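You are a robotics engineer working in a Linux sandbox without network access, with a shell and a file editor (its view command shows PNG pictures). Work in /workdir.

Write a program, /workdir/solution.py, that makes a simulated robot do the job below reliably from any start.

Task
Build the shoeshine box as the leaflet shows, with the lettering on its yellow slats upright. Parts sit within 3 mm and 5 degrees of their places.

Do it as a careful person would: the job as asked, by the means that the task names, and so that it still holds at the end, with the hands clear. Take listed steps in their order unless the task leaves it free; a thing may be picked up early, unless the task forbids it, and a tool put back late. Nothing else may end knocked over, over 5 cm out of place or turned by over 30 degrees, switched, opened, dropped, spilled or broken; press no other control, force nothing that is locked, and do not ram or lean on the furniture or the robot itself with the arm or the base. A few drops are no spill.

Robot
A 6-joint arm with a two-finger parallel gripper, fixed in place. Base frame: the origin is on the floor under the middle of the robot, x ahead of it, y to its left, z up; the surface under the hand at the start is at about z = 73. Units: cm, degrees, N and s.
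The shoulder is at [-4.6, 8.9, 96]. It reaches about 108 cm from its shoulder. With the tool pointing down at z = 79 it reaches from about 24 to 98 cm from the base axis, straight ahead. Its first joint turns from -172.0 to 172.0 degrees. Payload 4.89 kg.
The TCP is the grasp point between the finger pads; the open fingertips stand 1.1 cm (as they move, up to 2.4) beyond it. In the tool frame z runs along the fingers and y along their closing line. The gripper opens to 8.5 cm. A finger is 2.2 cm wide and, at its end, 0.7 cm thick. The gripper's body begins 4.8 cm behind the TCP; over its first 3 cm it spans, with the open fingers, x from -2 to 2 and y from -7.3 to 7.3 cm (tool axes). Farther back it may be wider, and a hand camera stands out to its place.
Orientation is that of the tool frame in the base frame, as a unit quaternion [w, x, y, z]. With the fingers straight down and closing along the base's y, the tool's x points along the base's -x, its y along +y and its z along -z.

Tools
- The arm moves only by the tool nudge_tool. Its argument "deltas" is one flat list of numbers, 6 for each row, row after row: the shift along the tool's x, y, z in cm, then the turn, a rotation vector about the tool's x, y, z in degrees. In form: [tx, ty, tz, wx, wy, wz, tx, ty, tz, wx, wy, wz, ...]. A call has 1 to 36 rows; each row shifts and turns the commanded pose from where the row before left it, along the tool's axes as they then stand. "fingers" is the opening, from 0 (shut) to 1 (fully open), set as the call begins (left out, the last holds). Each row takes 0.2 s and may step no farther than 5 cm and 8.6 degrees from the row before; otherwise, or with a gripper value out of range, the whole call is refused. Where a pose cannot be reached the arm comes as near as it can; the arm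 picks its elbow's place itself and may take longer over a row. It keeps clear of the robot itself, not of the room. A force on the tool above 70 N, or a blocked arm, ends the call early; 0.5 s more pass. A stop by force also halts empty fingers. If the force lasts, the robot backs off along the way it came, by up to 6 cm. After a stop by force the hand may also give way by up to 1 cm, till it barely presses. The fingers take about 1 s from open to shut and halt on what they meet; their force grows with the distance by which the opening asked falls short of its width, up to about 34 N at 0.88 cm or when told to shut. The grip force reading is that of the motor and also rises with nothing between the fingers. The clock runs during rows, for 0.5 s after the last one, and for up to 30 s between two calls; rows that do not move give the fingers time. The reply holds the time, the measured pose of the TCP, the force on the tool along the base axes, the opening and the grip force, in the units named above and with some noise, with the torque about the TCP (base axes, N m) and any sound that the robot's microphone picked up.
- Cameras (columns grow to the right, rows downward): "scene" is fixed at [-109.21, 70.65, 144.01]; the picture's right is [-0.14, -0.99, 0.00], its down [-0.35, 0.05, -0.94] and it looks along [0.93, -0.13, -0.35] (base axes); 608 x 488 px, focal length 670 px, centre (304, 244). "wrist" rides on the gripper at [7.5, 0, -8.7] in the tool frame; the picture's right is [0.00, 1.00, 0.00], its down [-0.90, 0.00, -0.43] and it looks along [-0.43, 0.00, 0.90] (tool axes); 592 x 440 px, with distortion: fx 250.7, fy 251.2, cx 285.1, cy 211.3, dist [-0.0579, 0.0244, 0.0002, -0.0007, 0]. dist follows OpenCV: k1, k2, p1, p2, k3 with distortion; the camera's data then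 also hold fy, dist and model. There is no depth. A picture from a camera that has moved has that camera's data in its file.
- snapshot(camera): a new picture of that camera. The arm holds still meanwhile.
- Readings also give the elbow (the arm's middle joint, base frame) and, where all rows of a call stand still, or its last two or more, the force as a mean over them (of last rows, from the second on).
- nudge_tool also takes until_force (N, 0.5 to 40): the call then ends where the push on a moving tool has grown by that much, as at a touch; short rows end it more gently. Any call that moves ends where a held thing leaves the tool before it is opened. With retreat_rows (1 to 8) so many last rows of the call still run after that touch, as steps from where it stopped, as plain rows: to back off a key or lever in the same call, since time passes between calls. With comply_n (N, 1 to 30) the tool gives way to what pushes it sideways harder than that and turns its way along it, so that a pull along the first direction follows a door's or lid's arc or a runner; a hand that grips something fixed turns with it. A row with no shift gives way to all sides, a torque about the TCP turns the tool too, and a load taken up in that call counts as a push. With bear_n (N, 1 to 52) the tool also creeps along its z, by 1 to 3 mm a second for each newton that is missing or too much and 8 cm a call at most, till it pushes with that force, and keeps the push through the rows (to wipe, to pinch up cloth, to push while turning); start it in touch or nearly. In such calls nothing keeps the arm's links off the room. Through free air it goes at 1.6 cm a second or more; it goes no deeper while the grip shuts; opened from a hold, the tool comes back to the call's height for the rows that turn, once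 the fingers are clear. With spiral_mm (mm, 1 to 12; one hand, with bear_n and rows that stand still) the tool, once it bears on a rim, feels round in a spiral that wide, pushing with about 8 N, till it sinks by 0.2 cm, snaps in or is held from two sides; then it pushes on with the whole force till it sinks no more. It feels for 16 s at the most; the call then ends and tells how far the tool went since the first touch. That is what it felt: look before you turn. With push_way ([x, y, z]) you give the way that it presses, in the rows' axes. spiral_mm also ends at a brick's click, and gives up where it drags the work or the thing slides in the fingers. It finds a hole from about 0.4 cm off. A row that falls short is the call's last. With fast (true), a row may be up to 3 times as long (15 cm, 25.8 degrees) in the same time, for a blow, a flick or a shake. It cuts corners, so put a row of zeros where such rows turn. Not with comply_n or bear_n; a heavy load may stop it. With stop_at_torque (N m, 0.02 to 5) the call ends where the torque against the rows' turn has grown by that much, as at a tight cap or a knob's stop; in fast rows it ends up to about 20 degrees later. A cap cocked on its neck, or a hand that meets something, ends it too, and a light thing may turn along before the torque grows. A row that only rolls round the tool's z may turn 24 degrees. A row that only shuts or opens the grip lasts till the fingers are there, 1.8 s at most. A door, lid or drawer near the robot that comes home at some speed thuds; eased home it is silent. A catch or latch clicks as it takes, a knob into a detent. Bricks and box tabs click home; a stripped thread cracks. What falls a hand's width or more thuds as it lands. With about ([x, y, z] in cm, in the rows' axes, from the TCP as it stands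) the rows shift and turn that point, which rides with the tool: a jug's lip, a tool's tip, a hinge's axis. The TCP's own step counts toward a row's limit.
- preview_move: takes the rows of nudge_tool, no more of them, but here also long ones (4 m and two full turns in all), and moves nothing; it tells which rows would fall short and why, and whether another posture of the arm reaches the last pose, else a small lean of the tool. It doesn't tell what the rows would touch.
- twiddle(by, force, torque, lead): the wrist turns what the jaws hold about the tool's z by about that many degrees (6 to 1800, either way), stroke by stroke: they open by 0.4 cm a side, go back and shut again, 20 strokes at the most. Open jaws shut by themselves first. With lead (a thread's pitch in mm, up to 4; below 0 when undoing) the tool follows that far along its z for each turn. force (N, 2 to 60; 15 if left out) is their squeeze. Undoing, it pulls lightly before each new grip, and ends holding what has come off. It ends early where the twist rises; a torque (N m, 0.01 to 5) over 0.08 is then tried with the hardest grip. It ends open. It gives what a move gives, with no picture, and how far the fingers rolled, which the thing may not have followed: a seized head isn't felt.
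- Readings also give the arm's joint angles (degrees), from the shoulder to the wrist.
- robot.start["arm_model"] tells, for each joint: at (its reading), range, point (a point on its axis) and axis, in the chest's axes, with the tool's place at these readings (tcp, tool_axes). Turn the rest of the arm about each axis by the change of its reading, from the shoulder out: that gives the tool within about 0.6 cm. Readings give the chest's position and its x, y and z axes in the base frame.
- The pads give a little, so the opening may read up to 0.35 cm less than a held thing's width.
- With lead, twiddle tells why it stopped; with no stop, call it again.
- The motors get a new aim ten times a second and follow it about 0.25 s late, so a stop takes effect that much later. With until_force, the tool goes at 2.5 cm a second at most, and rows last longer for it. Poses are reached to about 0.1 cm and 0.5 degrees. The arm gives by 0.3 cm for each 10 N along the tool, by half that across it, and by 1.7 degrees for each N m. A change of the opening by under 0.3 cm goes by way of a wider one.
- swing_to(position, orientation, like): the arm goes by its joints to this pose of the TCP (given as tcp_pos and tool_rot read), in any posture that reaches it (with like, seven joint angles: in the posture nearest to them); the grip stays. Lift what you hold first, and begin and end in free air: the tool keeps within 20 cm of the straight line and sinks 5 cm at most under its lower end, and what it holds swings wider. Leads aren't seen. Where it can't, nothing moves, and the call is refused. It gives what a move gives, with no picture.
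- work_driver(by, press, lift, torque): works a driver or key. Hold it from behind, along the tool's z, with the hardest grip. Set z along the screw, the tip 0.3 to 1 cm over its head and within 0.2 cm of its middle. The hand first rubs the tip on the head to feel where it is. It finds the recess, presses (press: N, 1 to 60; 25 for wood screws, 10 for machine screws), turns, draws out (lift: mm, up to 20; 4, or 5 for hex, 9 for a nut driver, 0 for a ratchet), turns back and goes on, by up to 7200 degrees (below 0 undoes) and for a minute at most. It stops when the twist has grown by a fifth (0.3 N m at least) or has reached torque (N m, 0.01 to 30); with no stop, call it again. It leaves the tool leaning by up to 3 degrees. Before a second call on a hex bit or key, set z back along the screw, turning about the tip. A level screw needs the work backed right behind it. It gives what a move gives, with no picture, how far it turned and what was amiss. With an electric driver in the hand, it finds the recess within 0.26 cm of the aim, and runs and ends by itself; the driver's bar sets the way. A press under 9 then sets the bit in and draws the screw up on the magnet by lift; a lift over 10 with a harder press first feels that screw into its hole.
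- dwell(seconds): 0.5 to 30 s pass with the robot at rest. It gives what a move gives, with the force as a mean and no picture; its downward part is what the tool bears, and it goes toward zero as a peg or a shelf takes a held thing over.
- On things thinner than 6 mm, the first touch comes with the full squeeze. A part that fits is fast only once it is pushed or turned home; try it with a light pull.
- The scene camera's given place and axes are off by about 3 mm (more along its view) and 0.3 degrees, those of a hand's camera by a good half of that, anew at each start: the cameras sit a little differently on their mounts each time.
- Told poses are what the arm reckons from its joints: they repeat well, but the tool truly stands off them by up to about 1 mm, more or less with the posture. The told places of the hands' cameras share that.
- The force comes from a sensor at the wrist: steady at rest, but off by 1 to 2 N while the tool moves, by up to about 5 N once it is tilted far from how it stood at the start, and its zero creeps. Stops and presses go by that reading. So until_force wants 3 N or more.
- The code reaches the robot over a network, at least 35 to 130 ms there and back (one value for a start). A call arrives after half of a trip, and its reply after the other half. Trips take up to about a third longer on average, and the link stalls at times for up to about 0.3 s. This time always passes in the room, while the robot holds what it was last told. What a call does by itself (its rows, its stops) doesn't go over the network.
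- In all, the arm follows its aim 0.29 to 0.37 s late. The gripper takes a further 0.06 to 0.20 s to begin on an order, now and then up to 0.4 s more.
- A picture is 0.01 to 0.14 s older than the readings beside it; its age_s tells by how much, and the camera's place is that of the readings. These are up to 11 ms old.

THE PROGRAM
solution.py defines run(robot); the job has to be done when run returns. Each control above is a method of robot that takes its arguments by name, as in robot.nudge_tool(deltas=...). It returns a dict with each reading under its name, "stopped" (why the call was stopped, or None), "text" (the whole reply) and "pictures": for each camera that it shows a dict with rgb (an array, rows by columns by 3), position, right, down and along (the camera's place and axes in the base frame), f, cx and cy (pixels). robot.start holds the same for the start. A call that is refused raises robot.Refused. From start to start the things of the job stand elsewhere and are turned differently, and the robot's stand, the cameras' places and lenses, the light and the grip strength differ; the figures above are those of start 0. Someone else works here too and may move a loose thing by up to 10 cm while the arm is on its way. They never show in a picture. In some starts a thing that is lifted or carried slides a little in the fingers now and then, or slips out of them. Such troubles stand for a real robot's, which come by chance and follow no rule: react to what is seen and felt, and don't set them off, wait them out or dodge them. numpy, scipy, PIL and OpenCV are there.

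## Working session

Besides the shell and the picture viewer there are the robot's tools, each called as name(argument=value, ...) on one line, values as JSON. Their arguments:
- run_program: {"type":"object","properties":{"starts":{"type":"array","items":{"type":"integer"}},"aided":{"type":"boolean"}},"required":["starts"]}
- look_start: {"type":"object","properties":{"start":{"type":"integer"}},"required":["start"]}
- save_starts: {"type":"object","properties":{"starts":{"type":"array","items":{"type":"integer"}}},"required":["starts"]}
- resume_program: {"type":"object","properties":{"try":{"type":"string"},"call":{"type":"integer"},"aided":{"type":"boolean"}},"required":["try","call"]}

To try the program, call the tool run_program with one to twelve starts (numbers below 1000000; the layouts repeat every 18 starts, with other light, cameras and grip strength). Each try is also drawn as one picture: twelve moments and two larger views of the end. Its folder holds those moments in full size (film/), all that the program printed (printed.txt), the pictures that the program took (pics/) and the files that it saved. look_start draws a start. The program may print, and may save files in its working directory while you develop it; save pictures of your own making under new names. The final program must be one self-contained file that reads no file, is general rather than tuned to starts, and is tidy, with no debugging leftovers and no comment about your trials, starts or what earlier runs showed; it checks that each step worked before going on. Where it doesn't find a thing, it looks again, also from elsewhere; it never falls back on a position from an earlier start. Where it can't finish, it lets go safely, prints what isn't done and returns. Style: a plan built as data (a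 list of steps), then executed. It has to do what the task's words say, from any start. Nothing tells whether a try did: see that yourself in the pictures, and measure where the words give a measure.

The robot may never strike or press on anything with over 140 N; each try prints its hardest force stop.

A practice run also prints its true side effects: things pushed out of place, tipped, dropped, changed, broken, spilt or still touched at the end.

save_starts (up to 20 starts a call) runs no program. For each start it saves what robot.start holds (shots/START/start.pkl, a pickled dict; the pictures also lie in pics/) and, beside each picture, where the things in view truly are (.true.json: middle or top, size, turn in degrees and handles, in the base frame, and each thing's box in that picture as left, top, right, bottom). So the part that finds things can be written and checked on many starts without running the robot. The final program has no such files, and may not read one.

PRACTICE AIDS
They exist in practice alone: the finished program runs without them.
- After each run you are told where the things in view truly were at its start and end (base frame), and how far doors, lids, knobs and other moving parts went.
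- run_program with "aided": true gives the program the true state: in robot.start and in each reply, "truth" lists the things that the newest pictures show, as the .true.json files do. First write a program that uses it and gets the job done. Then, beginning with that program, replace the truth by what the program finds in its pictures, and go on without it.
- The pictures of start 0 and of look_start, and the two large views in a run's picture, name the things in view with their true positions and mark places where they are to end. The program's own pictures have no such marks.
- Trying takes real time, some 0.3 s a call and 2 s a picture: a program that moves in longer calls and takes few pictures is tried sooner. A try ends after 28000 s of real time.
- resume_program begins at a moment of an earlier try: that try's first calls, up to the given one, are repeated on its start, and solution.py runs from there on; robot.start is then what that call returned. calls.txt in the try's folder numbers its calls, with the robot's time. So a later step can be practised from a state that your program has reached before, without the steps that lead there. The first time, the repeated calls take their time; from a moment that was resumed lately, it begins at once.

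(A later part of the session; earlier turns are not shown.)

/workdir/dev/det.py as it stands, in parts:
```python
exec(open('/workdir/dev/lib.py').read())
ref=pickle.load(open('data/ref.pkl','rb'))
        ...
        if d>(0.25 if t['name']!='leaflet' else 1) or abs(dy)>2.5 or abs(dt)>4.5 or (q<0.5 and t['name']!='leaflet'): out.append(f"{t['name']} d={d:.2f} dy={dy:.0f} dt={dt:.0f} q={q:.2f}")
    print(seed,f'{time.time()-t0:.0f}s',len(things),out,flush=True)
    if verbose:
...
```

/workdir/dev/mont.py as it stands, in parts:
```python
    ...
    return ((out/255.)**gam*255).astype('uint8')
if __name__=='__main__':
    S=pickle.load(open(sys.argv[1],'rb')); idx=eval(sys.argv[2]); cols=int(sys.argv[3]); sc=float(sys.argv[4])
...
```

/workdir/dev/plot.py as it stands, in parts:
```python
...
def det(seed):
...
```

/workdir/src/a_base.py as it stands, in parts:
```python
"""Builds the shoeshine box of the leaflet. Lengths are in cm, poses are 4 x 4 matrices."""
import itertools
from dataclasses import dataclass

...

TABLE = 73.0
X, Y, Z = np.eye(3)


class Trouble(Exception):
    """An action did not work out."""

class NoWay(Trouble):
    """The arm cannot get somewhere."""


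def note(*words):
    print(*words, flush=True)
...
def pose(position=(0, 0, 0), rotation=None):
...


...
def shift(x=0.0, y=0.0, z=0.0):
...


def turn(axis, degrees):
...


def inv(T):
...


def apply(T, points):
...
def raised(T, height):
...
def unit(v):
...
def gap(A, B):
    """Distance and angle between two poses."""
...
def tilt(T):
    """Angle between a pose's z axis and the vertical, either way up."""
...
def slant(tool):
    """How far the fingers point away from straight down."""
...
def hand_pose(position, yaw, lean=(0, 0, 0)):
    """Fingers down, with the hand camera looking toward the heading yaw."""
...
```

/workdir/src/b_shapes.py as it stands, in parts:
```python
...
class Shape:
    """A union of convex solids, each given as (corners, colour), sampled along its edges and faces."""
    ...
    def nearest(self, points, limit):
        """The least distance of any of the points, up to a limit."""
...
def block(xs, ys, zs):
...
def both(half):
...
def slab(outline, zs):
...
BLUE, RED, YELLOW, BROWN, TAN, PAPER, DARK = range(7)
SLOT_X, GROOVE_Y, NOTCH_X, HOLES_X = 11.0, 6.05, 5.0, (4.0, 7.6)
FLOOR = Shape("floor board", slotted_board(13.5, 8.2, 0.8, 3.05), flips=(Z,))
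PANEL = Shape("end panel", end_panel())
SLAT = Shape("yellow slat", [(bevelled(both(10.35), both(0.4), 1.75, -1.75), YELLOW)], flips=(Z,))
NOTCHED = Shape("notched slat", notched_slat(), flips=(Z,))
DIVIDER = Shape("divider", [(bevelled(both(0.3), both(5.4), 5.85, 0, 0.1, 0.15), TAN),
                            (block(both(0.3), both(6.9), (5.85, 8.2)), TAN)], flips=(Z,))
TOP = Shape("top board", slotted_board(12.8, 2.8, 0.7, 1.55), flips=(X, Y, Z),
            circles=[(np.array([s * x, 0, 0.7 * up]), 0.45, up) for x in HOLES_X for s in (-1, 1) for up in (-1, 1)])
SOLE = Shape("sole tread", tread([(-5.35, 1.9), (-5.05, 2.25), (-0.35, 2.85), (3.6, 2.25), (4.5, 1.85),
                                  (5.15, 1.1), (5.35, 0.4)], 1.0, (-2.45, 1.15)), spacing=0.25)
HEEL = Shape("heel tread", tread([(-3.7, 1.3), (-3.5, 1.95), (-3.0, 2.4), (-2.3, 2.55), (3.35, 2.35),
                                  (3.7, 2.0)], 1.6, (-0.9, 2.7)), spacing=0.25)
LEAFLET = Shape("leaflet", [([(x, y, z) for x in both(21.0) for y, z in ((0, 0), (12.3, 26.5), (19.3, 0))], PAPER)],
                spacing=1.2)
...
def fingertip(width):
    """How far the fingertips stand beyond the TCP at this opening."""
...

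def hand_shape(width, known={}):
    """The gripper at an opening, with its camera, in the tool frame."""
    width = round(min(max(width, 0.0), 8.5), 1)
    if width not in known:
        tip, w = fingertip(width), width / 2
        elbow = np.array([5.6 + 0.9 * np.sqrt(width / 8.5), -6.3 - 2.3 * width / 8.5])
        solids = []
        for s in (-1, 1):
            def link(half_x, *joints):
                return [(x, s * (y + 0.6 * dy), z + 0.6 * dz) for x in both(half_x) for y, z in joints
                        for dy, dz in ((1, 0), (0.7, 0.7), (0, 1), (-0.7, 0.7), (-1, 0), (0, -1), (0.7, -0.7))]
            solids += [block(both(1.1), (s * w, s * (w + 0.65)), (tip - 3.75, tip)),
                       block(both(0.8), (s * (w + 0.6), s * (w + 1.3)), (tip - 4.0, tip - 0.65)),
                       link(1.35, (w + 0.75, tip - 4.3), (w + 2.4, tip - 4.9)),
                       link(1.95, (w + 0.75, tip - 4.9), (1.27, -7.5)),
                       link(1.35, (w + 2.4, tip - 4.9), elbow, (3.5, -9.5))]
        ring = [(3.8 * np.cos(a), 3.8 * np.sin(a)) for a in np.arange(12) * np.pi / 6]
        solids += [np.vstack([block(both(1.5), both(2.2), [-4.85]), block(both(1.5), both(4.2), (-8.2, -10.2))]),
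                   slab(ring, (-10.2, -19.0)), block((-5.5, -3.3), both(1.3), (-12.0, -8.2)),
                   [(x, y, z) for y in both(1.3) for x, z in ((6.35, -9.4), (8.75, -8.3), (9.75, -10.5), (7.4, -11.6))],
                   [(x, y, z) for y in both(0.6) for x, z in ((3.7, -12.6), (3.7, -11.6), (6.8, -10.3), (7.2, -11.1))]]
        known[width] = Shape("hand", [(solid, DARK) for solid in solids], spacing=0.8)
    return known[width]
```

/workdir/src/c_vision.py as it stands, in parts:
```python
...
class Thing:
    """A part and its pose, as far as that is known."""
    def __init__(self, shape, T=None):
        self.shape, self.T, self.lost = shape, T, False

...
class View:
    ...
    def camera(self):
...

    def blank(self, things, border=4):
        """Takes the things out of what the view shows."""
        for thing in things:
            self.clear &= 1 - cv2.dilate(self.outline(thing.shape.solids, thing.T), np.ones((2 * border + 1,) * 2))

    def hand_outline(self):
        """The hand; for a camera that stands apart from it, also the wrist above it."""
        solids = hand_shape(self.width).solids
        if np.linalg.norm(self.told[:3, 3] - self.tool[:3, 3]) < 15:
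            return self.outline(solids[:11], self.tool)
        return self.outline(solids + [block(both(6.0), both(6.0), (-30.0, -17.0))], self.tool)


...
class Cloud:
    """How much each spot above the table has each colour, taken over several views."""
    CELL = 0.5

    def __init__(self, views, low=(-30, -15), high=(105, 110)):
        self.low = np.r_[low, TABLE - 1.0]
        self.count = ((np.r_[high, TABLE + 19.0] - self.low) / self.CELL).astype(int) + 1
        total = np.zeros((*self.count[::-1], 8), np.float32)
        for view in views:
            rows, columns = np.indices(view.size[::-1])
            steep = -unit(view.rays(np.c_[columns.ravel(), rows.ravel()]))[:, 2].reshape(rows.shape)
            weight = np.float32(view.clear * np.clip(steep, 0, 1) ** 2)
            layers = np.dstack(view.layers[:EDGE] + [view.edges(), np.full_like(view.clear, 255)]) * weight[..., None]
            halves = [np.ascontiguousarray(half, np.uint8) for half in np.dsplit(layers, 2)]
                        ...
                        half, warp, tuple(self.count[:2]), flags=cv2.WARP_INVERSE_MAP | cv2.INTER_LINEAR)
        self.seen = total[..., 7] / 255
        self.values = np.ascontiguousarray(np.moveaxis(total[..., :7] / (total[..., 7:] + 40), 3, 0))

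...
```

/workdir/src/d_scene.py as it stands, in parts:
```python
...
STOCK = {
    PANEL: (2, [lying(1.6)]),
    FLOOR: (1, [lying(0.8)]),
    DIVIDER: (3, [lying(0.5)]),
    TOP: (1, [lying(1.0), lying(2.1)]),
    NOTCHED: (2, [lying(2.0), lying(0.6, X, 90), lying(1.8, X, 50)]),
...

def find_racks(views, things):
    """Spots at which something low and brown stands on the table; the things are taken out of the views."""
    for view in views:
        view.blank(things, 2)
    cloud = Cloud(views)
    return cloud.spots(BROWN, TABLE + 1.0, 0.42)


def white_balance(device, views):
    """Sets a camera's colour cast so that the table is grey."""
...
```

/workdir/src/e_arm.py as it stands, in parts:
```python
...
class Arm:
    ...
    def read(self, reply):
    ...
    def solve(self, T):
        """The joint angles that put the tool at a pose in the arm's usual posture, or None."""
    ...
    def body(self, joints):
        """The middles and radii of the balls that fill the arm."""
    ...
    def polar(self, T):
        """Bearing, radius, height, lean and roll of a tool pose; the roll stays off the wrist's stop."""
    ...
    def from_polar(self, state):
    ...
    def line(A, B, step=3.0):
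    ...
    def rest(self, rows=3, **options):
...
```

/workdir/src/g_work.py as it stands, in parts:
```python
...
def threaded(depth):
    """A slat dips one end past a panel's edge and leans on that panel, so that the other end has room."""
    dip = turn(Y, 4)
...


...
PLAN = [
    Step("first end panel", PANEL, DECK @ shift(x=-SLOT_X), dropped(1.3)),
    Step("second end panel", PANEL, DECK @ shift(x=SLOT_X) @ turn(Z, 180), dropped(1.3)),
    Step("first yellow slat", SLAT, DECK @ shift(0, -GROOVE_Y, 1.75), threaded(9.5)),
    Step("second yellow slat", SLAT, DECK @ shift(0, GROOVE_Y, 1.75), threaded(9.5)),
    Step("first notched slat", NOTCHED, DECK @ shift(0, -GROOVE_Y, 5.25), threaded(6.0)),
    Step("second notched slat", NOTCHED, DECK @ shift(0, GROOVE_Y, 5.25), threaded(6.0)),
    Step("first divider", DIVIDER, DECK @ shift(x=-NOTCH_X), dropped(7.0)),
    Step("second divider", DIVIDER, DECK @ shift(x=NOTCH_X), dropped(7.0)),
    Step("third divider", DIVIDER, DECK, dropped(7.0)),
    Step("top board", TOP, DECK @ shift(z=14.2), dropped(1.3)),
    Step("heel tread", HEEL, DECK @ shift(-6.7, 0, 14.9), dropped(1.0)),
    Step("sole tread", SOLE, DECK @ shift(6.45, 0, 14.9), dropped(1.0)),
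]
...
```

View /workdir/v/a.png

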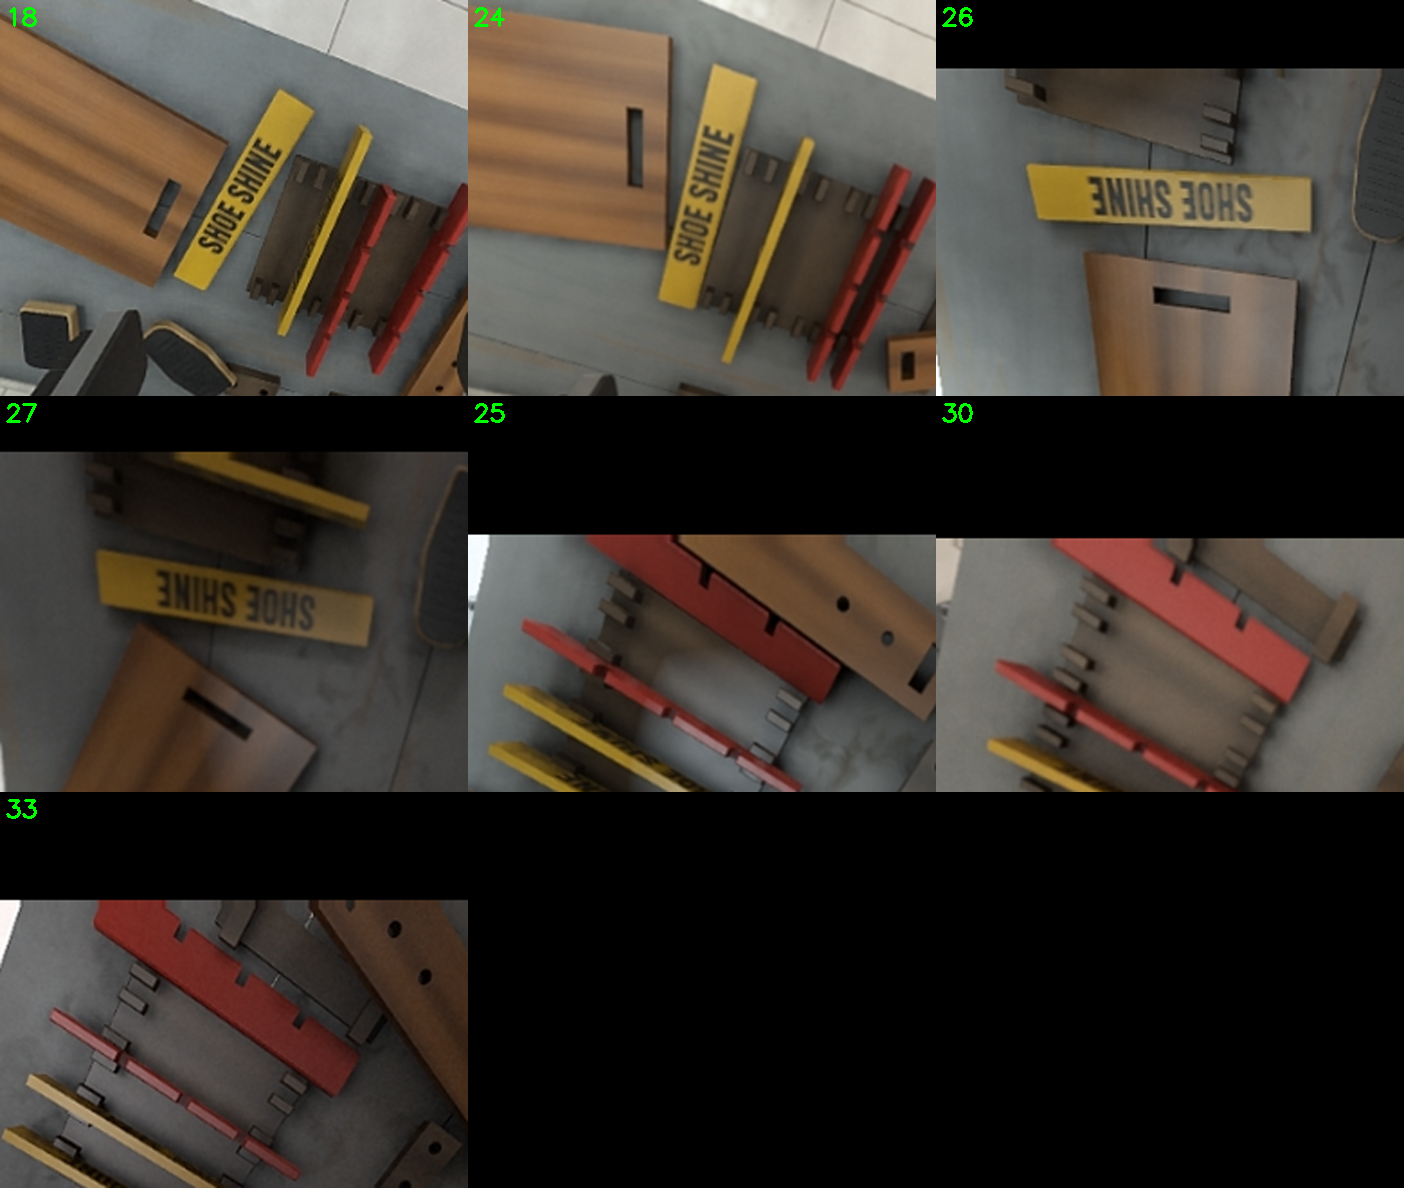

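View /workdir/runs/012_start4/film.png

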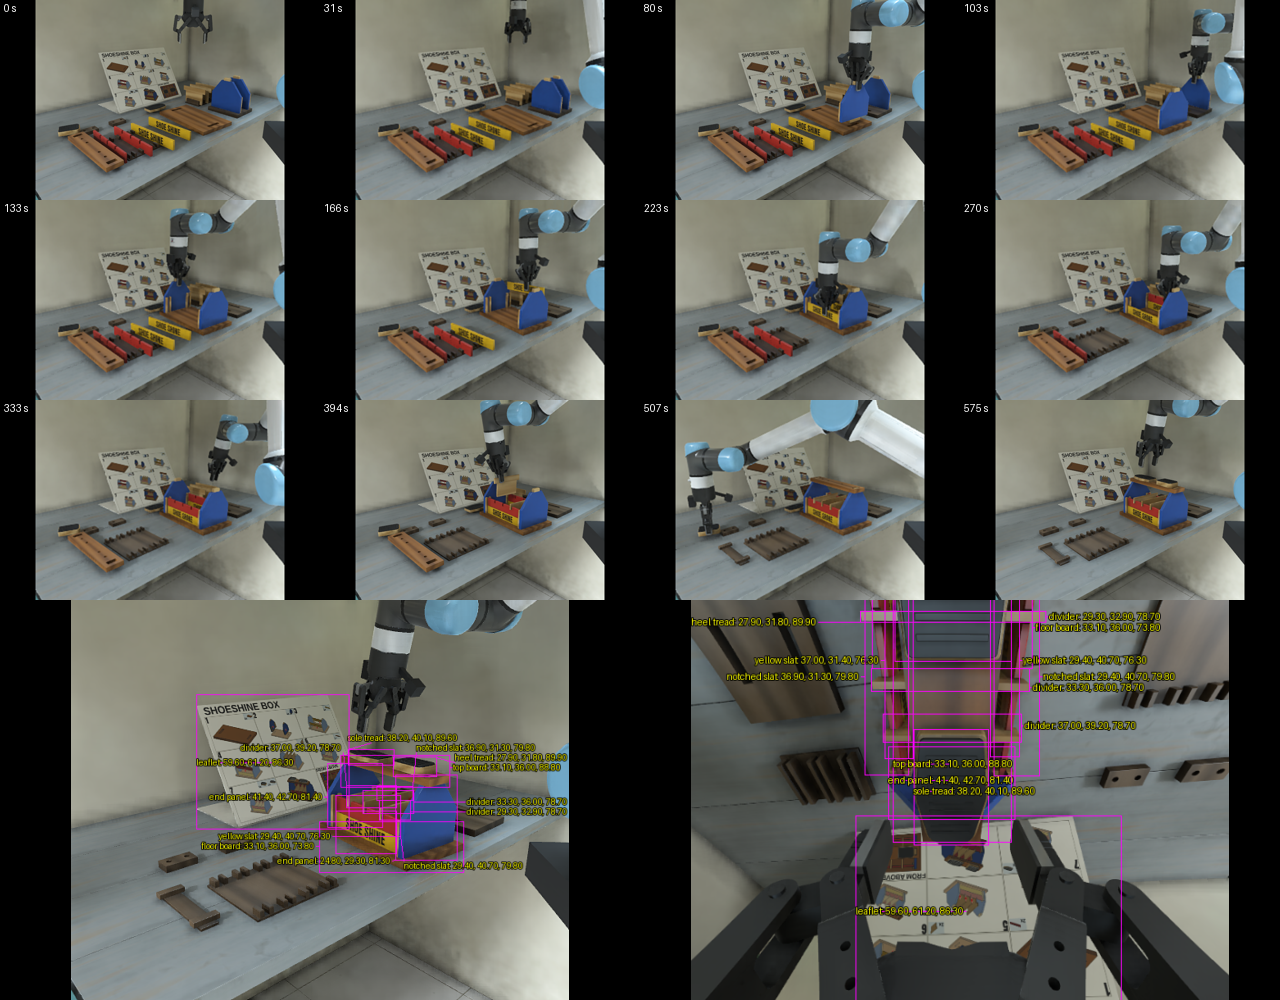

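```bash
cd /workdir && mkdir -p old && cp -r src old/src_012 && cp dev/debug.py old/debug_012.py && rm src/g_work.py && cat > src/f_room.py <<'E'


# ---------------------------------------------------------------- grips

@dataclass
class Pinch:
    """A way to take a shape: the closing line, the way in, where the fingertips go, the width there,
    how far the pads then reach over the part, and the variations that are allowed."""
    closing: np.ndarray
    way: np.ndarray
    tips: tuple
    width: float
    bite: float
    offsets: tuple = (0,)
    pitches: tuple = (0, 12, -12, 24, -24)
    depths: tuple = (0,)
    rolls: tuple = (0,)
    gaps: tuple = (1.0, 0.6, 0.35)


@dataclass(eq=False)
class Grip:
    """The hand's pose in a part's frame, and the part's pose in the tool frame once the fingers are shut."""
    pinch: Pinch
    hand: np.ndarray
    hold: np.ndarray
    opening: float
    bite: float
    cost: float


def either(*values):
    return tuple(sign * value for value in values for sign in (1, -1)[:1 + bool(value)])


def tread_pinches(width, height, widest, between_pegs, offsets):
    tilting = dict(pitches=either(0, 12, 24, 36, 48), depths=(0, 0.25, 0.45))
    return ([Pinch(Y, -Z, (widest, 0, 0.2), width, height - 0.2, offsets, rolls=either(0, 15, 30), **tilting),
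             Pinch(Y, Z, (widest, 0, height + 0.1), width, height + 0.1, offsets, rolls=either(0, 15, 30), **tilting)]
            + [Pinch(Y, s * X, (widest + 0.4 * s, 0, height / 2), width, 3.0, pitches=either(0, 15, 30, 45))
               for s in both(1)]
            + [Pinch(Z, s * Y, (between_pegs, 0, height / 2 + 0.15), height + 0.3, 2.4, depths=(0, 0.7, 1.3),
                     rolls=either(0, 15, 30)) for s in both(1)])


SLAT_PINCHES = ([Pinch(Y, s * Z, (0, 0, 0.5 * s), 0.8, 2.25, (2, -2, 3.2, 1, 4.5, -4.5, 6.5, -6.5, 8.8, -8.8),
                       depths=(0, 0.55, 1.0, 1.5), rolls=either(0, 15)) for s in both(1)]
                + [Pinch(Z, s * Y, (0, 0.25 * s, 0), 3.5, 0.65, either(1.5, 4, 6.5, 8.3, 9.3, 10.1), either(0, 12),
                         (0, 0.15), either(0, 15), (0.6, 0.35)) for s in both(1)])
PINCHES = {
    PANEL: [Pinch(X, -Z, (0, 0, 11.3), 1.2, 3.5, pitches=either(0, 12, 24, 36), depths=(0, 0.8))],
    SLAT: SLAT_PINCHES,
    NOTCHED: SLAT_PINCHES,
    DIVIDER: [Pinch(X, -Z, (0, 0, 5.8), 0.6, 2.4, either(0, 1.5, 2.5, 3.3), either(0, 12, 24, 36), (0, 0.7))],
    TOP: [Pinch(Y, -Z, (0, 0, -0.5), 5.6, 1.2, either(0, 2.2, 4.5, 7, 9.5), depths=(0, 0.4), rolls=either(0, 15, 30))]
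    + [Pinch(Z, s * Y, (0, -0.3 * s, 0), 1.4, 2.5, either(0, 4.5, 9), depths=(0, 1.0), rolls=either(0, 15, 30))
       for s in both(1)],
    SOLE: tread_pinches(5.7, 1.0, -0.35, -0.65, (0,)),
    HEEL: tread_pinches(5.0, 1.6, 0.0, 0.9, either(0, 1))
    + [Pinch(X, s * Z, (0, 0, 0.9 + 0.7 * s), 7.4, 1.4, pitches=either(0, 12, 24, 36, 48), gaps=(0.55,))
       for s in both(1)],
}


@functools.cache
def all_grips(shape):
    """The grips that a shape's pinches allow. An offset is counted away from the hand camera."""
    grips = []
    for pinch in PINCHES[shape]:
        for side, (i, offset), pitch, (j, depth), roll, (k, room) in itertools.product(
                both(1), enumerate(pinch.offsets), pinch.pitches, enumerate(pinch.depths), pinch.rolls,
                enumerate(pinch.gaps)):
            axes = np.transpose([np.cross(side * pinch.closing, pinch.way), side * pinch.closing, pinch.way])
            tips = pose(pinch.tips, axes) @ shift(x=offset, z=-depth - 1.1 * abs(np.sin(np.radians(pitch))))
            back, skew = turn(Y, pitch) @ shift(z=-fingertip(pinch.width)), abs(np.sin(np.radians(roll)))
            hand = tips @ turn(X, roll) @ shift(z=pinch.width / 2 * skew) @ back
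            hold = inv(hand if pinch.width > 2.5 else tips @ back)
            grips.append(Grip(pinch, hand, hold, min(8.5, pinch.width + 2 * room + 2 * pinch.bite * skew),
                              pinch.bite - depth, 0.3 * i + abs(pitch) / 10 + 0.8 * j + k + (roll != 0) * 6 + 6 * skew))
    return grips


@functools.cache
def tip_corners(width, opening):
    """The corners of the fingertips, shut on a width and at an opening, in the tool frame."""
    return np.vstack([block(both(1.1), either(w / 2, w / 2 + 0.65), [fingertip(w)]) for w in (width, opening)])


def fingertips(tools, grips):
    """Those corners for many grips, each with the tool at a pose of its own."""
    corners = np.array([tip_corners(grip.pinch.width, grip.opening) for grip in grips])
    return corners @ tools[:, :3, :3].transpose(0, 2, 1) + tools[:, None, :3, 3]


# ---------------------------------------------------------------- the room

def separation(a, b, limit):
    """The least distance between two things, up to a limit; below zero where they meet."""
    if np.linalg.norm(a.middle - b.middle) > a.shape.radius + b.shape.radius + limit:
        return limit
    between = inv(b.T) @ a.T
    least = b.shape.nearest(apply(between, a.shape.probes), limit)
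    if least < limit:
        least = min(least, a.shape.nearest(apply(inv(between), b.shape.probes), limit))
    return least


def cells(points):
    """Columns and rows of points in a map of the table."""
    return np.clip(np.rint((points[..., :2] - LOW) / CELL), 0, (HIGH - LOW) / CELL).astype(np.int32)


def covered(outlines, border=0.0):
    """A map of the table that marks the convex outlines."""
    grid = np.zeros(cells(HIGH)[::-1] + 1, np.uint8)
    for points in outlines:
        cv2.fillConvexPoly(grid, cv2.convexHull(cells(points)), 1)
    return ndimage.distance_transform_edt(1 - grid) * CELL <= border if grid.any() else grid > 0


def look_up(grid, points):
    index = cells(points)
    return grid[index[..., 1], index[..., 0]]


class Room:
    """What is known of the table, and where the arm, the hand and its load can go on it."""

    def __init__(self, arm):
        self.arm, self.leaflet, self.built = arm, Thing(LEAFLET), {}
        self.parts = [Thing(shape) for shape, (count, _) in STOCK.items() for _ in range(count)]
        self.table = self.racks = covered([])
        self.bumps = []

    @property
    def things(self):
        return [thing for thing in self.parts + [self.leaflet] if not thing.lost]

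    @property
    def floor(self):
        return next(part for part in self.parts if part.shape is FLOOR)

    @property
    def box(self):
        return [self.floor, *self.built.values()]

    @property
    def loose(self):
        box = self.box
        return [part for part in self.parts if part not in box and not part.lost]

    def imagined(self):
        """A copy in which things can be moved in thought."""
        room = copy.copy(self)
        room.parts = [copy.copy(part) for part in self.parts]
        room.built = {step: room.twin(self, part) for step, part in self.built.items()}
        return room

    def twin(self, other, part):
        """This room's counterpart of a part of another."""
        return self.parts[other.parts.index(part)]

    def install(self, step, part):
        part.T, part.lost, self.built[step] = self.floor.T @ step.seat, False, part

    def map_table(self, rack_spots):
        """The table reaches at least as far as the things on it, and racks stand under most parts."""
        self.table = covered([np.vstack([thing.corners for thing in self.things])], 2.0)
        racked = [part.corners for part in self.loose if part.shape not in (SLAT, NOTCHED) and tilt(part.T) < 30]
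        self.racks = covered([spot[None] for spot in rack_spots] + racked, 0.5)

    def clearance(self, without):
        """A map of how far it is to the next thing, rack or edge of the table."""
        taken = covered([thing.corners for thing in self.things if thing not in without])
        return ndimage.distance_transform_edt(self.table & ~self.racks & ~taken) * CELL

    def hand_fits(self, tool, width, margin, without=()):
        hand = Thing(hand_shape(width), tool)
        return (hand.corners[:, 2].min() > TABLE + 0.07
                and all(separation(hand, thing, margin) >= margin for thing in self.things if thing not in without))

    def load_fits(self, shape, T, margin, without=()):
        load = Thing(shape, T)
        return all(separation(load, thing, margin) >= margin for thing in self.things if thing not in without)

    def posture(self, tool, without=()):
        """Joint angles for a tool pose at which the arm's links are clear of everything, or None."""
        joints = self.arm.solve(tool)
        if joints is not None:
            middles, radii = self.arm.body(joints)
            if (middles[:, 2] - radii).min() > TABLE + 3 and all(
                    (thing.distance(middles) > radii + 1.0).all() for thing in self.things if thing not in without):
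                return joints

    def passable(self, path, width, margin, held=None, hold=None, without=(), height=-1.0):
        """Whether the hand, with a held thing at a pose in the tool frame, can run along a path."""
        last, without = None, [held, *without]
        for tool in path:
            lowest = apply(tool @ hold, held.shape.corners)[:, 2].min() if held else tool[2, 3] - 2
            if lowest < TABLE + height or not self.hand_fits(tool, width, margin, without):
                return False
            if held and not self.load_fits(held.shape, tool @ hold, 1.4 * margin, without):
                return False
            joints = self.posture(tool, without)
            if joints is None or (last is not None and np.abs(joints - last).max() > 1.0):
                return False
            last = joints
        return True

    def over(self, T, level):
        """The pose at a level above this one, drawn in toward the robot as far as its reach demands."""
        state = self.arm.polar(T)
        state[2] = max(level, state[2])
        for _ in range(20):
            if self.arm.solve(self.arm.from_polar(state)) is not None:
                break
            state[1] += 1.5 * np.sign(55 - state[1])
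        return self.arm.from_polar(state)

    def route(self, A, B, width, held=None, hold=None):
        """A clear path up from A and round the robot's base, and its last part down to B."""
        arm = self.arm
        distance, angle = gap(A, B)
        if distance < 12 and angle < 30 and self.passable(arm.line(A, B, 1.5), width, 0.8, held, hold, height=2.5):
            return [], arm.line(A, B)
        movers = [Thing(hand_shape(width), A)] + ([Thing(held.shape, A @ hold)] if held else [])
        beside = [thing for thing in self.things if any(separation(mover, thing, 0.3) < 0.3 for mover in movers)]
        top = max(A[2, 3], B[2, 3])
        for inward, level in itertools.product((None, 55), top + np.arange(0, max(9, 121 - top), 3.0)):
            a, b = self.over(A, level), self.over(B, level)
            stops = [a, b]
            if inward:
                stops[1:1] = [arm.from_polar(np.r_[p[0], inward, p[2:]]) for p in map(arm.polar, stops)]
            across = [T for here, there in zip(stops, stops[1:]) for T in arm.arc(here, there)]
            if self.passable([a] + across, width, 2.2, held, hold, height=5.0):
                up, down = arm.line(A, a), arm.line(b, B)
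                if self.passable(up, width, 0.1, held, hold, beside) and self.passable(down, width, 0.1, held, hold):
                    return up + [a] + across + [b], down
        raise Trouble("there is no clear way")
E
cat > src/g_plan.py <<'E'


# ---------------------------------------------------------------- the plan

@dataclass(eq=False)
class Step:
    """One part of the box: where it sits on the floor board, the parts that guide it there,
    and the poses by which it comes to that seat."""
    name: str
    shape: Shape
    seat: np.ndarray
    guides: tuple
    way: list


def dropped(depth):
    return [shift(z=depth + 0.4)]


def threaded(depth):
    """A slat dips one end past a panel's edge and leans on that panel, so that the other end has room."""
    dip = turn(Y, 4)
    return [shift(-0.4, 0, depth + 1.4) @ dip, shift(-0.4, 0, depth) @ dip, shift(0.25, 0, depth) @ dip,
            shift(0.25, 0, depth - 0.75), shift(0, 0, depth - 0.9)]


DECK = shift(z=0.8)
PLAN = [
    Step("first end panel", PANEL, DECK @ shift(x=-SLOT_X), (FLOOR,), dropped(1.3)),
    Step("second end panel", PANEL, DECK @ shift(x=SLOT_X) @ turn(Z, 180), (FLOOR,), dropped(1.3)),
    Step("first yellow slat", SLAT, DECK @ shift(0, -GROOVE_Y, 1.75), (FLOOR, PANEL), threaded(9.5)),
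    Step("second yellow slat", SLAT, DECK @ shift(0, GROOVE_Y, 1.75), (FLOOR, PANEL), threaded(9.5)),
    Step("first notched slat", NOTCHED, DECK @ shift(0, -GROOVE_Y, 5.25), (FLOOR, PANEL), threaded(6.0)),
    Step("second notched slat", NOTCHED, DECK @ shift(0, GROOVE_Y, 5.25), (FLOOR, PANEL), threaded(6.0)),
    Step("first divider", DIVIDER, DECK @ shift(x=-NOTCH_X), (NOTCHED,), dropped(7.0)),
    Step("second divider", DIVIDER, DECK @ shift(x=NOTCH_X), (NOTCHED,), dropped(7.0)),
    Step("third divider", DIVIDER, DECK, (NOTCHED,), dropped(7.0)),
    Step("top board", TOP, DECK @ shift(z=14.2), (PANEL,), dropped(1.3)),
    Step("heel tread", HEEL, DECK @ shift(-6.7, 0, 14.9), (TOP,), dropped(1.0)),
    Step("sole tread", SOLE, DECK @ shift(6.45, 0, 14.9), (TOP,), dropped(1.0)),
]

# A flat slat is leaned on an edge of the floor board and pushed upright against it. An edge's y points outward.
LEDGES = [turn(Z, side) @ shift(along, out, 0.8) for along in either(0, 3, 6)
          for side, out in ((0, 8.2), (180, 8.2), (90, 13.5), (270, 13.5))]
LEANING = shift(z=0.08) @ turn(X, 65) @ shift(0, 0.4, -1.15)
STOOD_UP = shift(0, 0.45, 0.15)
PUSH_OPENING = 7.0
PUSH = [hand_pose((0, out, height - 1.6 + fingertip(PUSH_OPENING)), -90)
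        for out, height in ((5.0, 6.0), (5.0, 0.45), (2.0, 0.14))]

HOVER = 2.6
PLAIN, ANY = 7.0, 100.0


@dataclass
class Job:
    """Taking a thing by a grip and bringing it to a goal: its seat in a step, a ledge or a free spot."""
    thing: Thing
    grip: Grip
    goal: np.ndarray = None
    step: Step = None
    ledge: np.ndarray = None


def rate_grips(room, thing):
    """How awkward each grip is for a thing where it lies; endless where the table forbids it."""
    grips = all_grips(thing.shape)
    tools = thing.T @ np.array([grip.hand for grip in grips])
    tips, slants = fingertips(tools, grips), np.degrees(np.arccos(np.clip(-tools[:, 2, 2], -1, 1)))
    costs = np.array([grip.cost for grip in grips]) + slants / 20
    costs += 4 * np.sqrt((look_up(room.racks, tips) & (tips[..., 2] < TABLE + 0.8)).mean(1))
    for bump in room.bumps:
        costs += 4 * ((np.linalg.norm(tips[..., :2] - bump[:2], axis=2) < 1.5) & (tips[..., 2] < bump[2] + 0.2)).any(1)
    return np.where((slants < 52) & (tips[..., 2].min(1) > TABLE + 0.1), costs, np.inf)


def can_lift(room, thing):
    return all(room.load_fits(thing.shape, raised(thing.T, height), -0.3, [thing]) for height in (0.7, 1.4, 2.2, 3, 5))


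def can_take(room, thing, grip):
    tool = thing.T @ grip.hand
    return (all(room.hand_fits(tool @ shift(z=-back), grip.opening, 0.15) for back in (0, 1.5, 3, 5, 8))
            and all(room.hand_fits(raised(tool, up), grip.pinch.width, 0.1, [thing]) for up in (0, 3, 6))
            and all(room.posture(T) is not None for T in (tool, tool @ shift(z=-5), raised(tool, 3.5))))


def can_leave(room, thing, tool, width, margin=0.2):
    """Whether the hand can bring a thing down to a tool pose, open there and draw back."""
    return (slant(tool) < 52
            and all(room.hand_fits(T, width + 0.8, margin, [thing])
                    for T in (tool, tool @ shift(z=-3), tool @ shift(z=-6), raised(tool, 3)))
            and all(room.posture(T, [thing]) is not None for T in (tool, tool @ shift(z=-6), raised(tool, 4))))


def can_seat(room, step, thing, hold, width):
    seat = room.floor.T @ step.seat
    return (can_leave(room, thing, seat @ inv(hold), width)
            and room.passable([raised(seat @ step.way[0], up) @ inv(hold) for up in (0, HOVER)], width, 0.05,
                              thing, hold, room.box))


def usable_grips(room, thing, limit, costs=None):
    """The grips by which the hand can take a thing, the plainest first."""
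    if can_lift(room, thing):
        costs = rate_grips(room, thing) if costs is None else costs
        for i in np.argsort(costs, kind="stable")[:np.count_nonzero(costs < limit)]:
            if can_take(room, thing, all_grips(thing.shape)[i]):
                yield all_grips(thing.shape)[i]


def insertion(room, step, limit):
    """A job that takes a part straight to its seat. Those nearest to the box go first, before it hems them in."""
    seat = room.floor.T @ step.seat
    guides = [part for part in room.box if part.shape in (FLOOR, PANEL)]
    for thing in sorted(room.loose, key=lambda part: room.floor.distance(part.corners).min()):
        if thing.shape is step.shape and all(room.load_fits(step.shape, raised(seat, up), -0.1, guides + [thing])
                                             for up in np.arange(0, step.way[0][2, 3] + HOVER, 0.7)):
            upright = np.array([grip.hold[2, 2] < -0.6 for grip in all_grips(thing.shape)])
            for grip in usable_grips(room, thing, limit, np.where(upright, rate_grips(room, thing), np.inf)):
                if any(can_seat(room, step, thing, grip.hold @ flip, grip.pinch.width) for flip in step.shape.flips):
                    return Job(thing, grip, step=step)


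def standing_up(room, slat, limit):
    """A job that leans a flat slat on an edge of the floor board."""
    flat = np.array([abs(grip.pinch.closing @ Z) > 0.5 for grip in all_grips(slat.shape)])
    grips = list(itertools.islice(usable_grips(room, slat, limit, np.where(flat, rate_grips(room, slat), np.inf)), 40))
    needed = np.vstack([block(np.linspace(-10.4, 10.4, 22), (1.2, 2.2, 3.2), [0]),
                        block(either(3.8), (4.0, 5.0, 6.1), [0])])
    free = room.clearance([slat, *room.box])
    ledges = [room.floor.T @ ledge for ledge in LEDGES]
    for ledge in sorted(ledges, key=lambda T: (look_up(free, apply(T, needed)) < 0.7).sum()) if grips else []:
        later = room.imagined()
        later.twin(room, slat).T = ledge @ STOOD_UP
        if (look_up(room.racks, apply(ledge, needed)).mean() < 0.04
                and room.load_fits(slat.shape, ledge @ LEANING, 0.3, [slat, *room.box])
                and room.passable([ledge @ T for T in PUSH], PUSH_OPENING, 0.3, without=[slat])
                and next(usable_grips(later, later.twin(room, slat), limit), None)):
            for grip, flip in itertools.product(grips, slat.shape.flips):
                goal = ledge @ LEANING @ flip
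                if can_leave(room, slat, goal @ inv(grip.hold), grip.pinch.width - 0.1, 0.1):
                    return Job(slat, grip, goal, ledge=ledge)


def topple(shape, up):
    """The way up, in its own frame, in which a shape comes to rest."""
    centre = np.average([solid.mean(0) for solid in shape.solids], 0, [hull.volume for hull in shape.hulls])
    nudges = 0.02 * unit(block(either(0, 1), either(0, 1), either(0, 1)))
    while True:
        trials = unit(up + nudges)
        heights = ((centre - shape.corners) @ trials.T).max(0)
        if heights.min() > heights[0] - 1e-4:
            return up
        up = trials[heights.argmin()]


@functools.cache
def ways_up(shape):
    """The ways up in which a shape may be set down, and for each the one that it ends in."""
    starts = [turn(axis, degrees)[:3, 2] for axis in (X, Y) for degrees in range(0, 360, 10)]
    ends = [topple(shape, up) for up in starts]
    return np.array(starts + ends), np.array(ends + ends)


def on_table(shape, up):
    """The pose of a shape that touches the table with a way up, with its middle over the origin."""
    T = pose(rotation=Rotation.align_vectors([Z], [up])[0].as_matrix())
    return pose([*-apply(T, shape.middle)[:2], TABLE - apply(T, shape.corners)[:, 2].min()]) @ T


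def free_spots(room, thing, attitude):
    """Places and turns on the table that leave room around a shape's footprint, the best first."""
    free = room.clearance([thing])
    centres = block(np.arange(LOW[0], HIGH[0], 1.5), np.arange(LOW[1], HIGH[1], 1.5), [0])
    centres = centres[(look_up(free, centres) > 1.5) & (np.abs(np.hypot(*(centres[:, :2] - room.arm.base).T) - 61) < 24)]
    outline, spots = apply(attitude, thing.shape.probes[::3]), []
    for yaw in range(0, 360, 15):
        least = look_up(free, centres[:, None] + apply(turn(Z, yaw), outline)).min(1)
        twist = gap(turn(Z, yaw) @ attitude, thing.T)[1]
        scores = np.minimum(least, 4.5) - 0.02 * np.linalg.norm(centres - thing.middle * (1, 1, 0), axis=1) - twist / 200
        spots += [(scores[i], pose(centres[i]) @ turn(Z, yaw)) for i in np.argsort(-scores)[:60:4] if least[i] > 1.0]
    return [T for _, T in sorted(spots, key=lambda spot: -spot[0])]


def setting_down(room, thing, limit):
    """A job that puts a thing on the free table, as near to upright as one grip allows."""
    shape, grips = thing.shape, all_grips(thing.shape)
    starts, ends = ways_up(shape)
    tools = np.array([inv(grip.hold) for grip in grips])
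    slants = np.degrees(np.arccos(np.clip(-tools[:, :3, 2] @ starts.T, -1, 1)))
    drops = np.maximum(0, (shape.corners @ starts.T).min(0) + 0.1 - (fingertips(tools, grips) @ starts.T).min(1))
    tilts = np.degrees(np.arccos(np.abs(ends[:, 2]) if shape is TOP else np.clip(ends[:, 2], -1, 1)))
    worth = tilts / 4 + 3 * np.linalg.norm(starts - ends, axis=1) + slants / 20 + 5 * drops
    worth[(slants > 50) | (drops > 0.7)] = np.inf
    if thing.moves > 1:
        worth[:, tilts > np.degrees(np.arccos(np.clip(thing.T[2, 2], -1, 1))) - 20] = np.inf
    costs = rate_grips(room, thing)
    finished = room.imagined()
    finished.parts += [Thing(step.shape, room.floor.T @ step.seat) for step in PLAN if step not in room.built]
    later = finished.twin(room, thing)
    for grip in itertools.islice(usable_grips(room, thing, 1e3, np.where(costs < limit, costs + worth.min(1), np.inf)), 4):
        i = grips.index(grip)
        j = worth[i].argmin()
        start = raised(on_table(shape, starts[j]), drops[i, j])
        end = pose(rotation=Rotation.align_vectors([Z], [start[:3, :3] @ ends[j]])[0].as_matrix()) @ start
        end = raised(end, TABLE - apply(end, shape.corners)[:, 2].min())
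        for spot in free_spots(room, thing, start)[:120]:
            later.T = spot @ end
            if (can_leave(room, thing, spot @ start @ inv(grip.hold), grip.pinch.width, 0.6)
                    and next(usable_grips(finished, later, 3.0 + 2 * (tilts[j] > 10)), None)):
                return Job(thing, grip, spot @ start)


def improvement(room, thing, limit):
    """A job that leaves a thing easier to take."""
    flat = thing.shape in (SLAT, NOTCHED) and tilt(thing.T) > 40
    return flat and standing_up(room, thing, limit) or setting_down(room, thing, limit)


def remedy(room, future, step, limit):
    """A job that can be done now for a step that could not be done as the room will be by then."""
    def without(where, part):
        emptier = where.imagined()
        emptier.twin(room, part).lost = True
        return emptier

    left = [room.twin(future, part) for part in future.loose]
    wanted = [part for part in left if part.shape is step.shape]
    neighbours = [part for part in left if any(separation(part, other, 5.0) < 5.0
                                               for other in wanted + [room.floor] if other is not part)]
    for part in neighbours:
        if insertion(without(future, part), step, limit) and (job := improvement(room, part, limit)):
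            return job
    for part in wanted:
        if job := improvement(room, part, limit):
            return job
    for part, neighbour in itertools.product(wanted, room.loose):
        if part is not neighbour and separation(part, neighbour, 5.0) < 5.0:
            emptier = without(room, neighbour)
            if improvement(emptier, emptier.twin(room, part), limit) and (job := improvement(room, neighbour, limit)):
                return job


def next_job(room, step):
    """What to do next for a step. Parts that later steps could not get at are seen to first."""
    future = room.imagined()
    for later in PLAN[PLAN.index(step):]:
        spare = [part for part in future.loose if part.shape is later.shape]
        if later not in room.built and spare:
            job = insertion(future, later, PLAIN)
            if job is None and (chore := remedy(room, future, later, PLAIN)):
                return chore
            future.install(later, job.thing if job else spare[0])
    job = insertion(room, step, PLAIN) or insertion(room, step, ANY) or remedy(room, room, step, ANY)
    if job is None:
        raise Trouble("no part can be taken to its seat")
    return job
E
python3 - <<'E'
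import re
p='/workdir/src/a_base.py'; s=open(p).read()
s=s.replace("import itertools\n","import copy\nimport functools\nimport itertools\n")
s=s.replace("TABLE = 73.0\n","TABLE = 73.0\nLOW, HIGH, CELL = np.array([-30.0, -15.0]), np.array([110.0, 110.0]), 0.5  # the mapped area and its grain\n")
s=s.replace('''class NoWay(Trouble):
    """The arm cannot get somewhere."""


''','')
open(p,'w').write(s)
p='/workdir/src/c_vision.py'; s=open(p).read()
s=s.replace("self.shape, self.T, self.lost = shape, T, False","self.shape, self.T, self.lost = shape, T, T is None\n        self.moves = self.doubts = 0")
s=s.replace('''    CELL = 0.5

    def __init__(self, views, low=(-30, -15), high=(105, 110)):''','''
    def __init__(self, views, low=LOW, high=HIGH, without=()):''').replace("self.CELL","CELL")
s=s.replace("weight = np.float32(view.clear * np.clip(steep, 0, 1) ** 2)","weight = np.float32(view.clear_of(without) * np.clip(steep, 0, 1) ** 2)")
a=s.index("    def blank(self"); b=s.index("    def hand_outline")
s=s[:a]+'''    def clear_of(self, things):
        """The pixels that show the room, but none of the things."""
        clear = self.clear.copy()
        for thing in things:
            clear &= 1 - cv2.dilate(self.outline(thing.shape.solids, thing.T), np.ones((5, 5)))
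        return clear

'''+s[b:]
s=s.replace("        self.seen = total[..., 7] / 255\n","")
open(p,'w').write(s)
p='/workdir/src/d_scene.py'; s=open(p).read()
a=s.index("def find_racks"); b=s.index("def white_balance")
s=s[:a]+'''def find_racks(views, things):
    """Spots at which something low and brown stands on the table, besides the things."""
    return Cloud(views, without=things).spots(BROWN, TABLE + 1.0, 0.42)


'''+s[b:]
open(p,'w').write(s)
p='/workdir/src/b_shapes.py'; s=open(p).read()
a=s.index("def hand_shape")
s=s[:a]+'''def hand_shape(width):
    """The gripper at an opening, with its camera, in the tool frame."""
    return hand_at(round(min(max(float(width), 0.0), 8.5), 1))


@functools.cache
def hand_at(width):
    def link(half_x, *joints):
        return [(x, y + 0.6 * dy, z + 0.6 * dz) for x in both(half_x) for y, z in joints
                for dy, dz in ((1, 0), (0.7, 0.7), (0, 1), (-0.7, 0.7), (-1, 0), (0, -1), (0.7, -0.7))]

    tip, w = fingertip(width), width / 2
    elbow = 5.6 + 0.9 * np.sqrt(width / 8.5), -6.3 - 2.3 * width / 8.5
    finger = [block(both(1.1), (w, w + 0.65), (tip - 3.75, tip)),
              block(both(0.8), (w + 0.6, w + 1.3), (tip - 4.0, tip - 0.65)),
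              link(1.35, (w + 0.75, tip - 4.3), (w + 2.4, tip - 4.9)),
              link(1.95, (w + 0.75, tip - 4.9), (1.27, -7.5)),
              link(1.35, (w + 2.4, tip - 4.9), elbow, (3.5, -9.5))]
    ring = [(3.8 * np.cos(a), 3.8 * np.sin(a)) for a in np.arange(12) * np.pi / 6]
    solids = [np.multiply(solid, (1, s, 1)) for s in both(1) for solid in finger]
    solids += [np.vstack([block(both(1.5), both(2.2), [-4.85]), block(both(1.5), both(4.2), (-8.2, -10.2))]),
               slab(ring, (-10.2, -19.0)), block((-5.5, -3.3), both(1.3), (-12.0, -8.2)),
               [(x, y, z) for y in both(1.3) for x, z in ((6.35, -9.4), (8.75, -8.3), (9.75, -10.5), (7.4, -11.6))],
               [(x, y, z) for y in both(0.6) for x, z in ((3.7, -12.6), (3.7, -11.6), (6.8, -10.3), (7.2, -11.1))]]
    return Shape("hand", [(solid, DARK) for solid in solids], spacing=0.8)
'''
open(p,'w').write(s)
E
cat > dev/t5.py <<'E'
exec(open('/workdir/dev/lib.py').read()); exec(open('/workdir/dev/plot.py').read())
class R: pass
def mkroom(seed):
    r=R(); r.start=pickle.load(open(f'/workdir/shots/{seed%18}/start.pkl','rb'))
    room=Room(Arm(r)); things,racks=det(seed)
    room.parts=[t for t in things if t.shape is not LEAFLET]; room.leaflet=[t for t in things if t.shape is LEAFLET][0]
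    for t in room.parts: t.T=max((t.T@f for f in t.shape.flips),key=lambda T:round(T[2,2],1))
    room.map_table(racks); return room
def gs(room,job):
    g=job.grip; return f"{rate_grips(room,job.thing)[all_grips(job.thing.shape).index(g)]:.1f}"
def play(room,steps,out,extra):
    for step in steps:
        for k in range(7):
            try: job=next_job(room,step)
            except Trouble as e: out.append(f'FAIL {step.name}'); return
            th=job.thing; tool=th.T@job.grip.hand; c=gs(room,job)
            if job.step:
                hold=next(job.grip.hold@f for f in step.shape.flips if can_seat(room,step,th,job.grip.hold@f,job.grip.pinch.width))
                goal=raised(room.floor.T@step.seat@step.way[0],HOVER)@inv(hold)
            else: goal=raised(job.goal,3)@inv(job.grip.hold)
            try: room.route(raised(tool,3.5),goal,job.grip.pinch.width,th,job.grip.hold)
            except Trouble: out.append('NOROUTE')
            if job.step:
                room.install(step,th); out.append(c); break
            th.moves+=1
            if job.ledge is not None: th.T=job.ledge@STOOD_UP; out.append(f'[lean {th.shape.name} {c} at {apply(inv(room.floor.T),job.ledge[:3,3]).round()[:2]}]')
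            else: th.T=job.goal; out.append(f'[park {th.shape.name} {c} tilt {tilt(th.T):.0f}]')
            extra.append(Thing(th.shape,th.T))
        else: out.append('LOOP'); return
if __name__=='__main__':
  for seed in map(int,sys.argv[1:]):
    room=mkroom(seed); t0=time.time(); out=[]; extra=[]; first=[Thing(t.shape,t.T) for t in room.things]
    play(room,PLAN,out,extra)
    print(seed,f'{time.time()-t0:.0f}s',*out,flush=True)
    j,i=np.nonzero(room.racks|(~room.table&ndimage.binary_dilation(room.table)))
    cv2.imwrite(f'/workdir/v/p{seed}.png',top(first,np.c_[LOW+CELL*np.c_[i,j],0*i],extra,label=str(seed)))
E
(python3 dev/t5.py 4 18 19 20 21 23 24 25 26 > /tmp/a.txt 2>&1 &  python3 dev/t5.py 27 28 29 30 31 32 33 34 35 > /tmp/b.txt 2>&1; wait); cat /tmp/a.txt /tmp/b.txt
```

```text
4 14s [park heel tread 0.1 tilt 0] [park heel tread 0.0 tilt 0] [park sole tread 0.0 tilt 0] [park sole tread 0.0 tilt 0] 0.0 0.0 0.0 0.0 0.0 1.6 2.3 2.3 0.0 0.0 FAIL heel tread
18 15s [lean yellow slat 1.8 at [14.  0.]] [park yellow slat 0.8 tilt 0] [park heel tread 0.1 tilt 0] [park heel tread 0.0 tilt 0] 0.0 0.0 0.0 [park sole tread 0.2 tilt 0] [park sole tread 0.0 tilt 0] 0.0 0.0 0.0 2.3 2.3 0.0 0.0 FAIL heel tread
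19 13s [park heel tread 2.5 tilt 0] [park heel tread 0.0 tilt 0] [park sole tread 0.2 tilt 0] [park sole tread 0.0 tilt 0] 0.0 0.0 0.0 0.0 0.0 0.0 2.3 2.3 0.0 0.2 FAIL heel tread
20 12s [park heel tread 0.1 tilt 0] [park heel tread 0.0 tilt 0] [park sole tread 0.1 tilt 0] [park sole tread 0.0 tilt 0] 0.0 0.0 0.6 0.0 0.0 0.0 2.3 2.3 0.0 3.0 FAIL heel tread
21 10s [park heel tread 3.5 tilt 0] [park heel tread 0.0 tilt 0] 0.0 0.0 0.0 0.0 0.0 0.0 2.3 2.3 0.1 3.8 FAIL heel tread
23 11s [park heel tread 2.5 tilt 0] [park heel tread 0.0 tilt 0] 0.0 0.0 0.0 5.2 0.0 0.0 2.3 2.3 0.0 2.5 FAIL heel tread
24 13s [lean yellow slat 1.8 at [-0. -8.]] [park heel tread 0.1 tilt 0] [park heel tread 0.0 tilt 0] [park sole tread 0.1 tilt 0] [park sole tread 0.0 tilt 0] 0.0 0.0 0.8 0.1 2.0 0.0 2.3 2.3 0.0 0.6 FAIL heel tread
25 13s [park heel tread 0.4 tilt 0] [park heel tread 0.0 tilt 0] [park sole tread 0.1 tilt 0] [park sole tread 0.0 tilt 0] 0.0 0.0 1.2 0.0 0.0 FAIL second notched slat
26 15s [lean yellow slat 0.0 at [0. 8.]] [park heel tread 1.7 tilt 0] [park heel tread 0.0 tilt 0] [park sole tread 0.1 tilt 0] [park sole tread 0.0 tilt 0] 0.0 0.0 0.8 5.8 0.0 0.0 2.3 2.3 0.0 2.7 FAIL heel tread
27 16s [lean yellow slat 1.0 at [ 0. -8.]] [park heel tread 4.1 tilt 0] [park heel tread 0.0 tilt 0] [park sole tread 0.2 tilt 0] [park sole tread 0.0 tilt 0] 0.0 0.0 0.8 0.0 0.0 0.0 2.3 2.3 0.0 3.5 FAIL heel tread
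28 12s [park heel tread 0.5 tilt 0] [park heel tread 0.0 tilt 0] [park sole tread 0.1 tilt 0] [park sole tread 0.0 tilt 0] 0.0 0.0 0.0 0.0 0.0 0.0 2.3 2.4 0.0 0.0 FAIL heel tread
29 11s [park heel tread 0.1 tilt 0] [park heel tread 0.0 tilt 0] [park sole tread 0.1 tilt 0] [park sole tread 0.0 tilt 0] 0.0 0.0 0.0 0.1 0.0 0.0 2.3 2.3 0.0 0.0 FAIL heel tread
30 13s [lean notched slat 2.1 at [-0.  8.]] [park heel tread 1.7 tilt 0] [park heel tread 0.0 tilt 0] [park sole tread 0.2 tilt 0] [park sole tread 0.0 tilt 0] 0.0 0.0 0.0 0.8 2.8 0.0 2.3 2.3 0.0 2.7 FAIL heel tread
31 10s [park heel tread 0.1 tilt 0] [park heel tread 0.0 tilt 0] [park sole tread 0.0 tilt 0] [park sole tread 0.0 tilt 0] 0.0 0.0 0.0 0.0 0.0 0.0 2.3 2.3 0.0 0.3 FAIL heel tread
32 13s [park heel tread 0.1 tilt 0] [park heel tread 0.0 tilt 0] [park sole tread 0.0 tilt 0] [park sole tread 0.0 tilt 0] 0.0 0.0 0.1 0.0 0.0 0.0 2.3 2.3 0.0 3.5 FAIL heel tread
33 15s [lean notched slat 2.4 at [0. 8.]] [park heel tread 3.6 tilt 0] [park heel tread 0.0 tilt 0] [park sole tread 0.1 tilt 0] [park sole tread 0.0 tilt 0] 0.0 0.0 0.0 0.8 2.8 0.0 2.3 2.3 0.0 1.6 FAIL heel tread
34 11s [park heel tread 0.1 tilt 0] [park heel tread 0.0 tilt 0] [park sole tread 0.1 tilt 0] [park sole tread 0.0 tilt 0] 0.0 0.0 0.0 2.0 0.0 0.0 2.3 2.3 0.0 0.2 FAIL heel tread
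35 12s [park heel tread 0.5 tilt 0] [park heel tread 0.0 tilt 0] [park sole tread 3.8 tilt 0] [park sole tread 0.0 tilt 0] 0.0 0.0 0.1 0.0 0.0 0.0 2.3 2.3 0.0 0.0 FAIL heel tread
```

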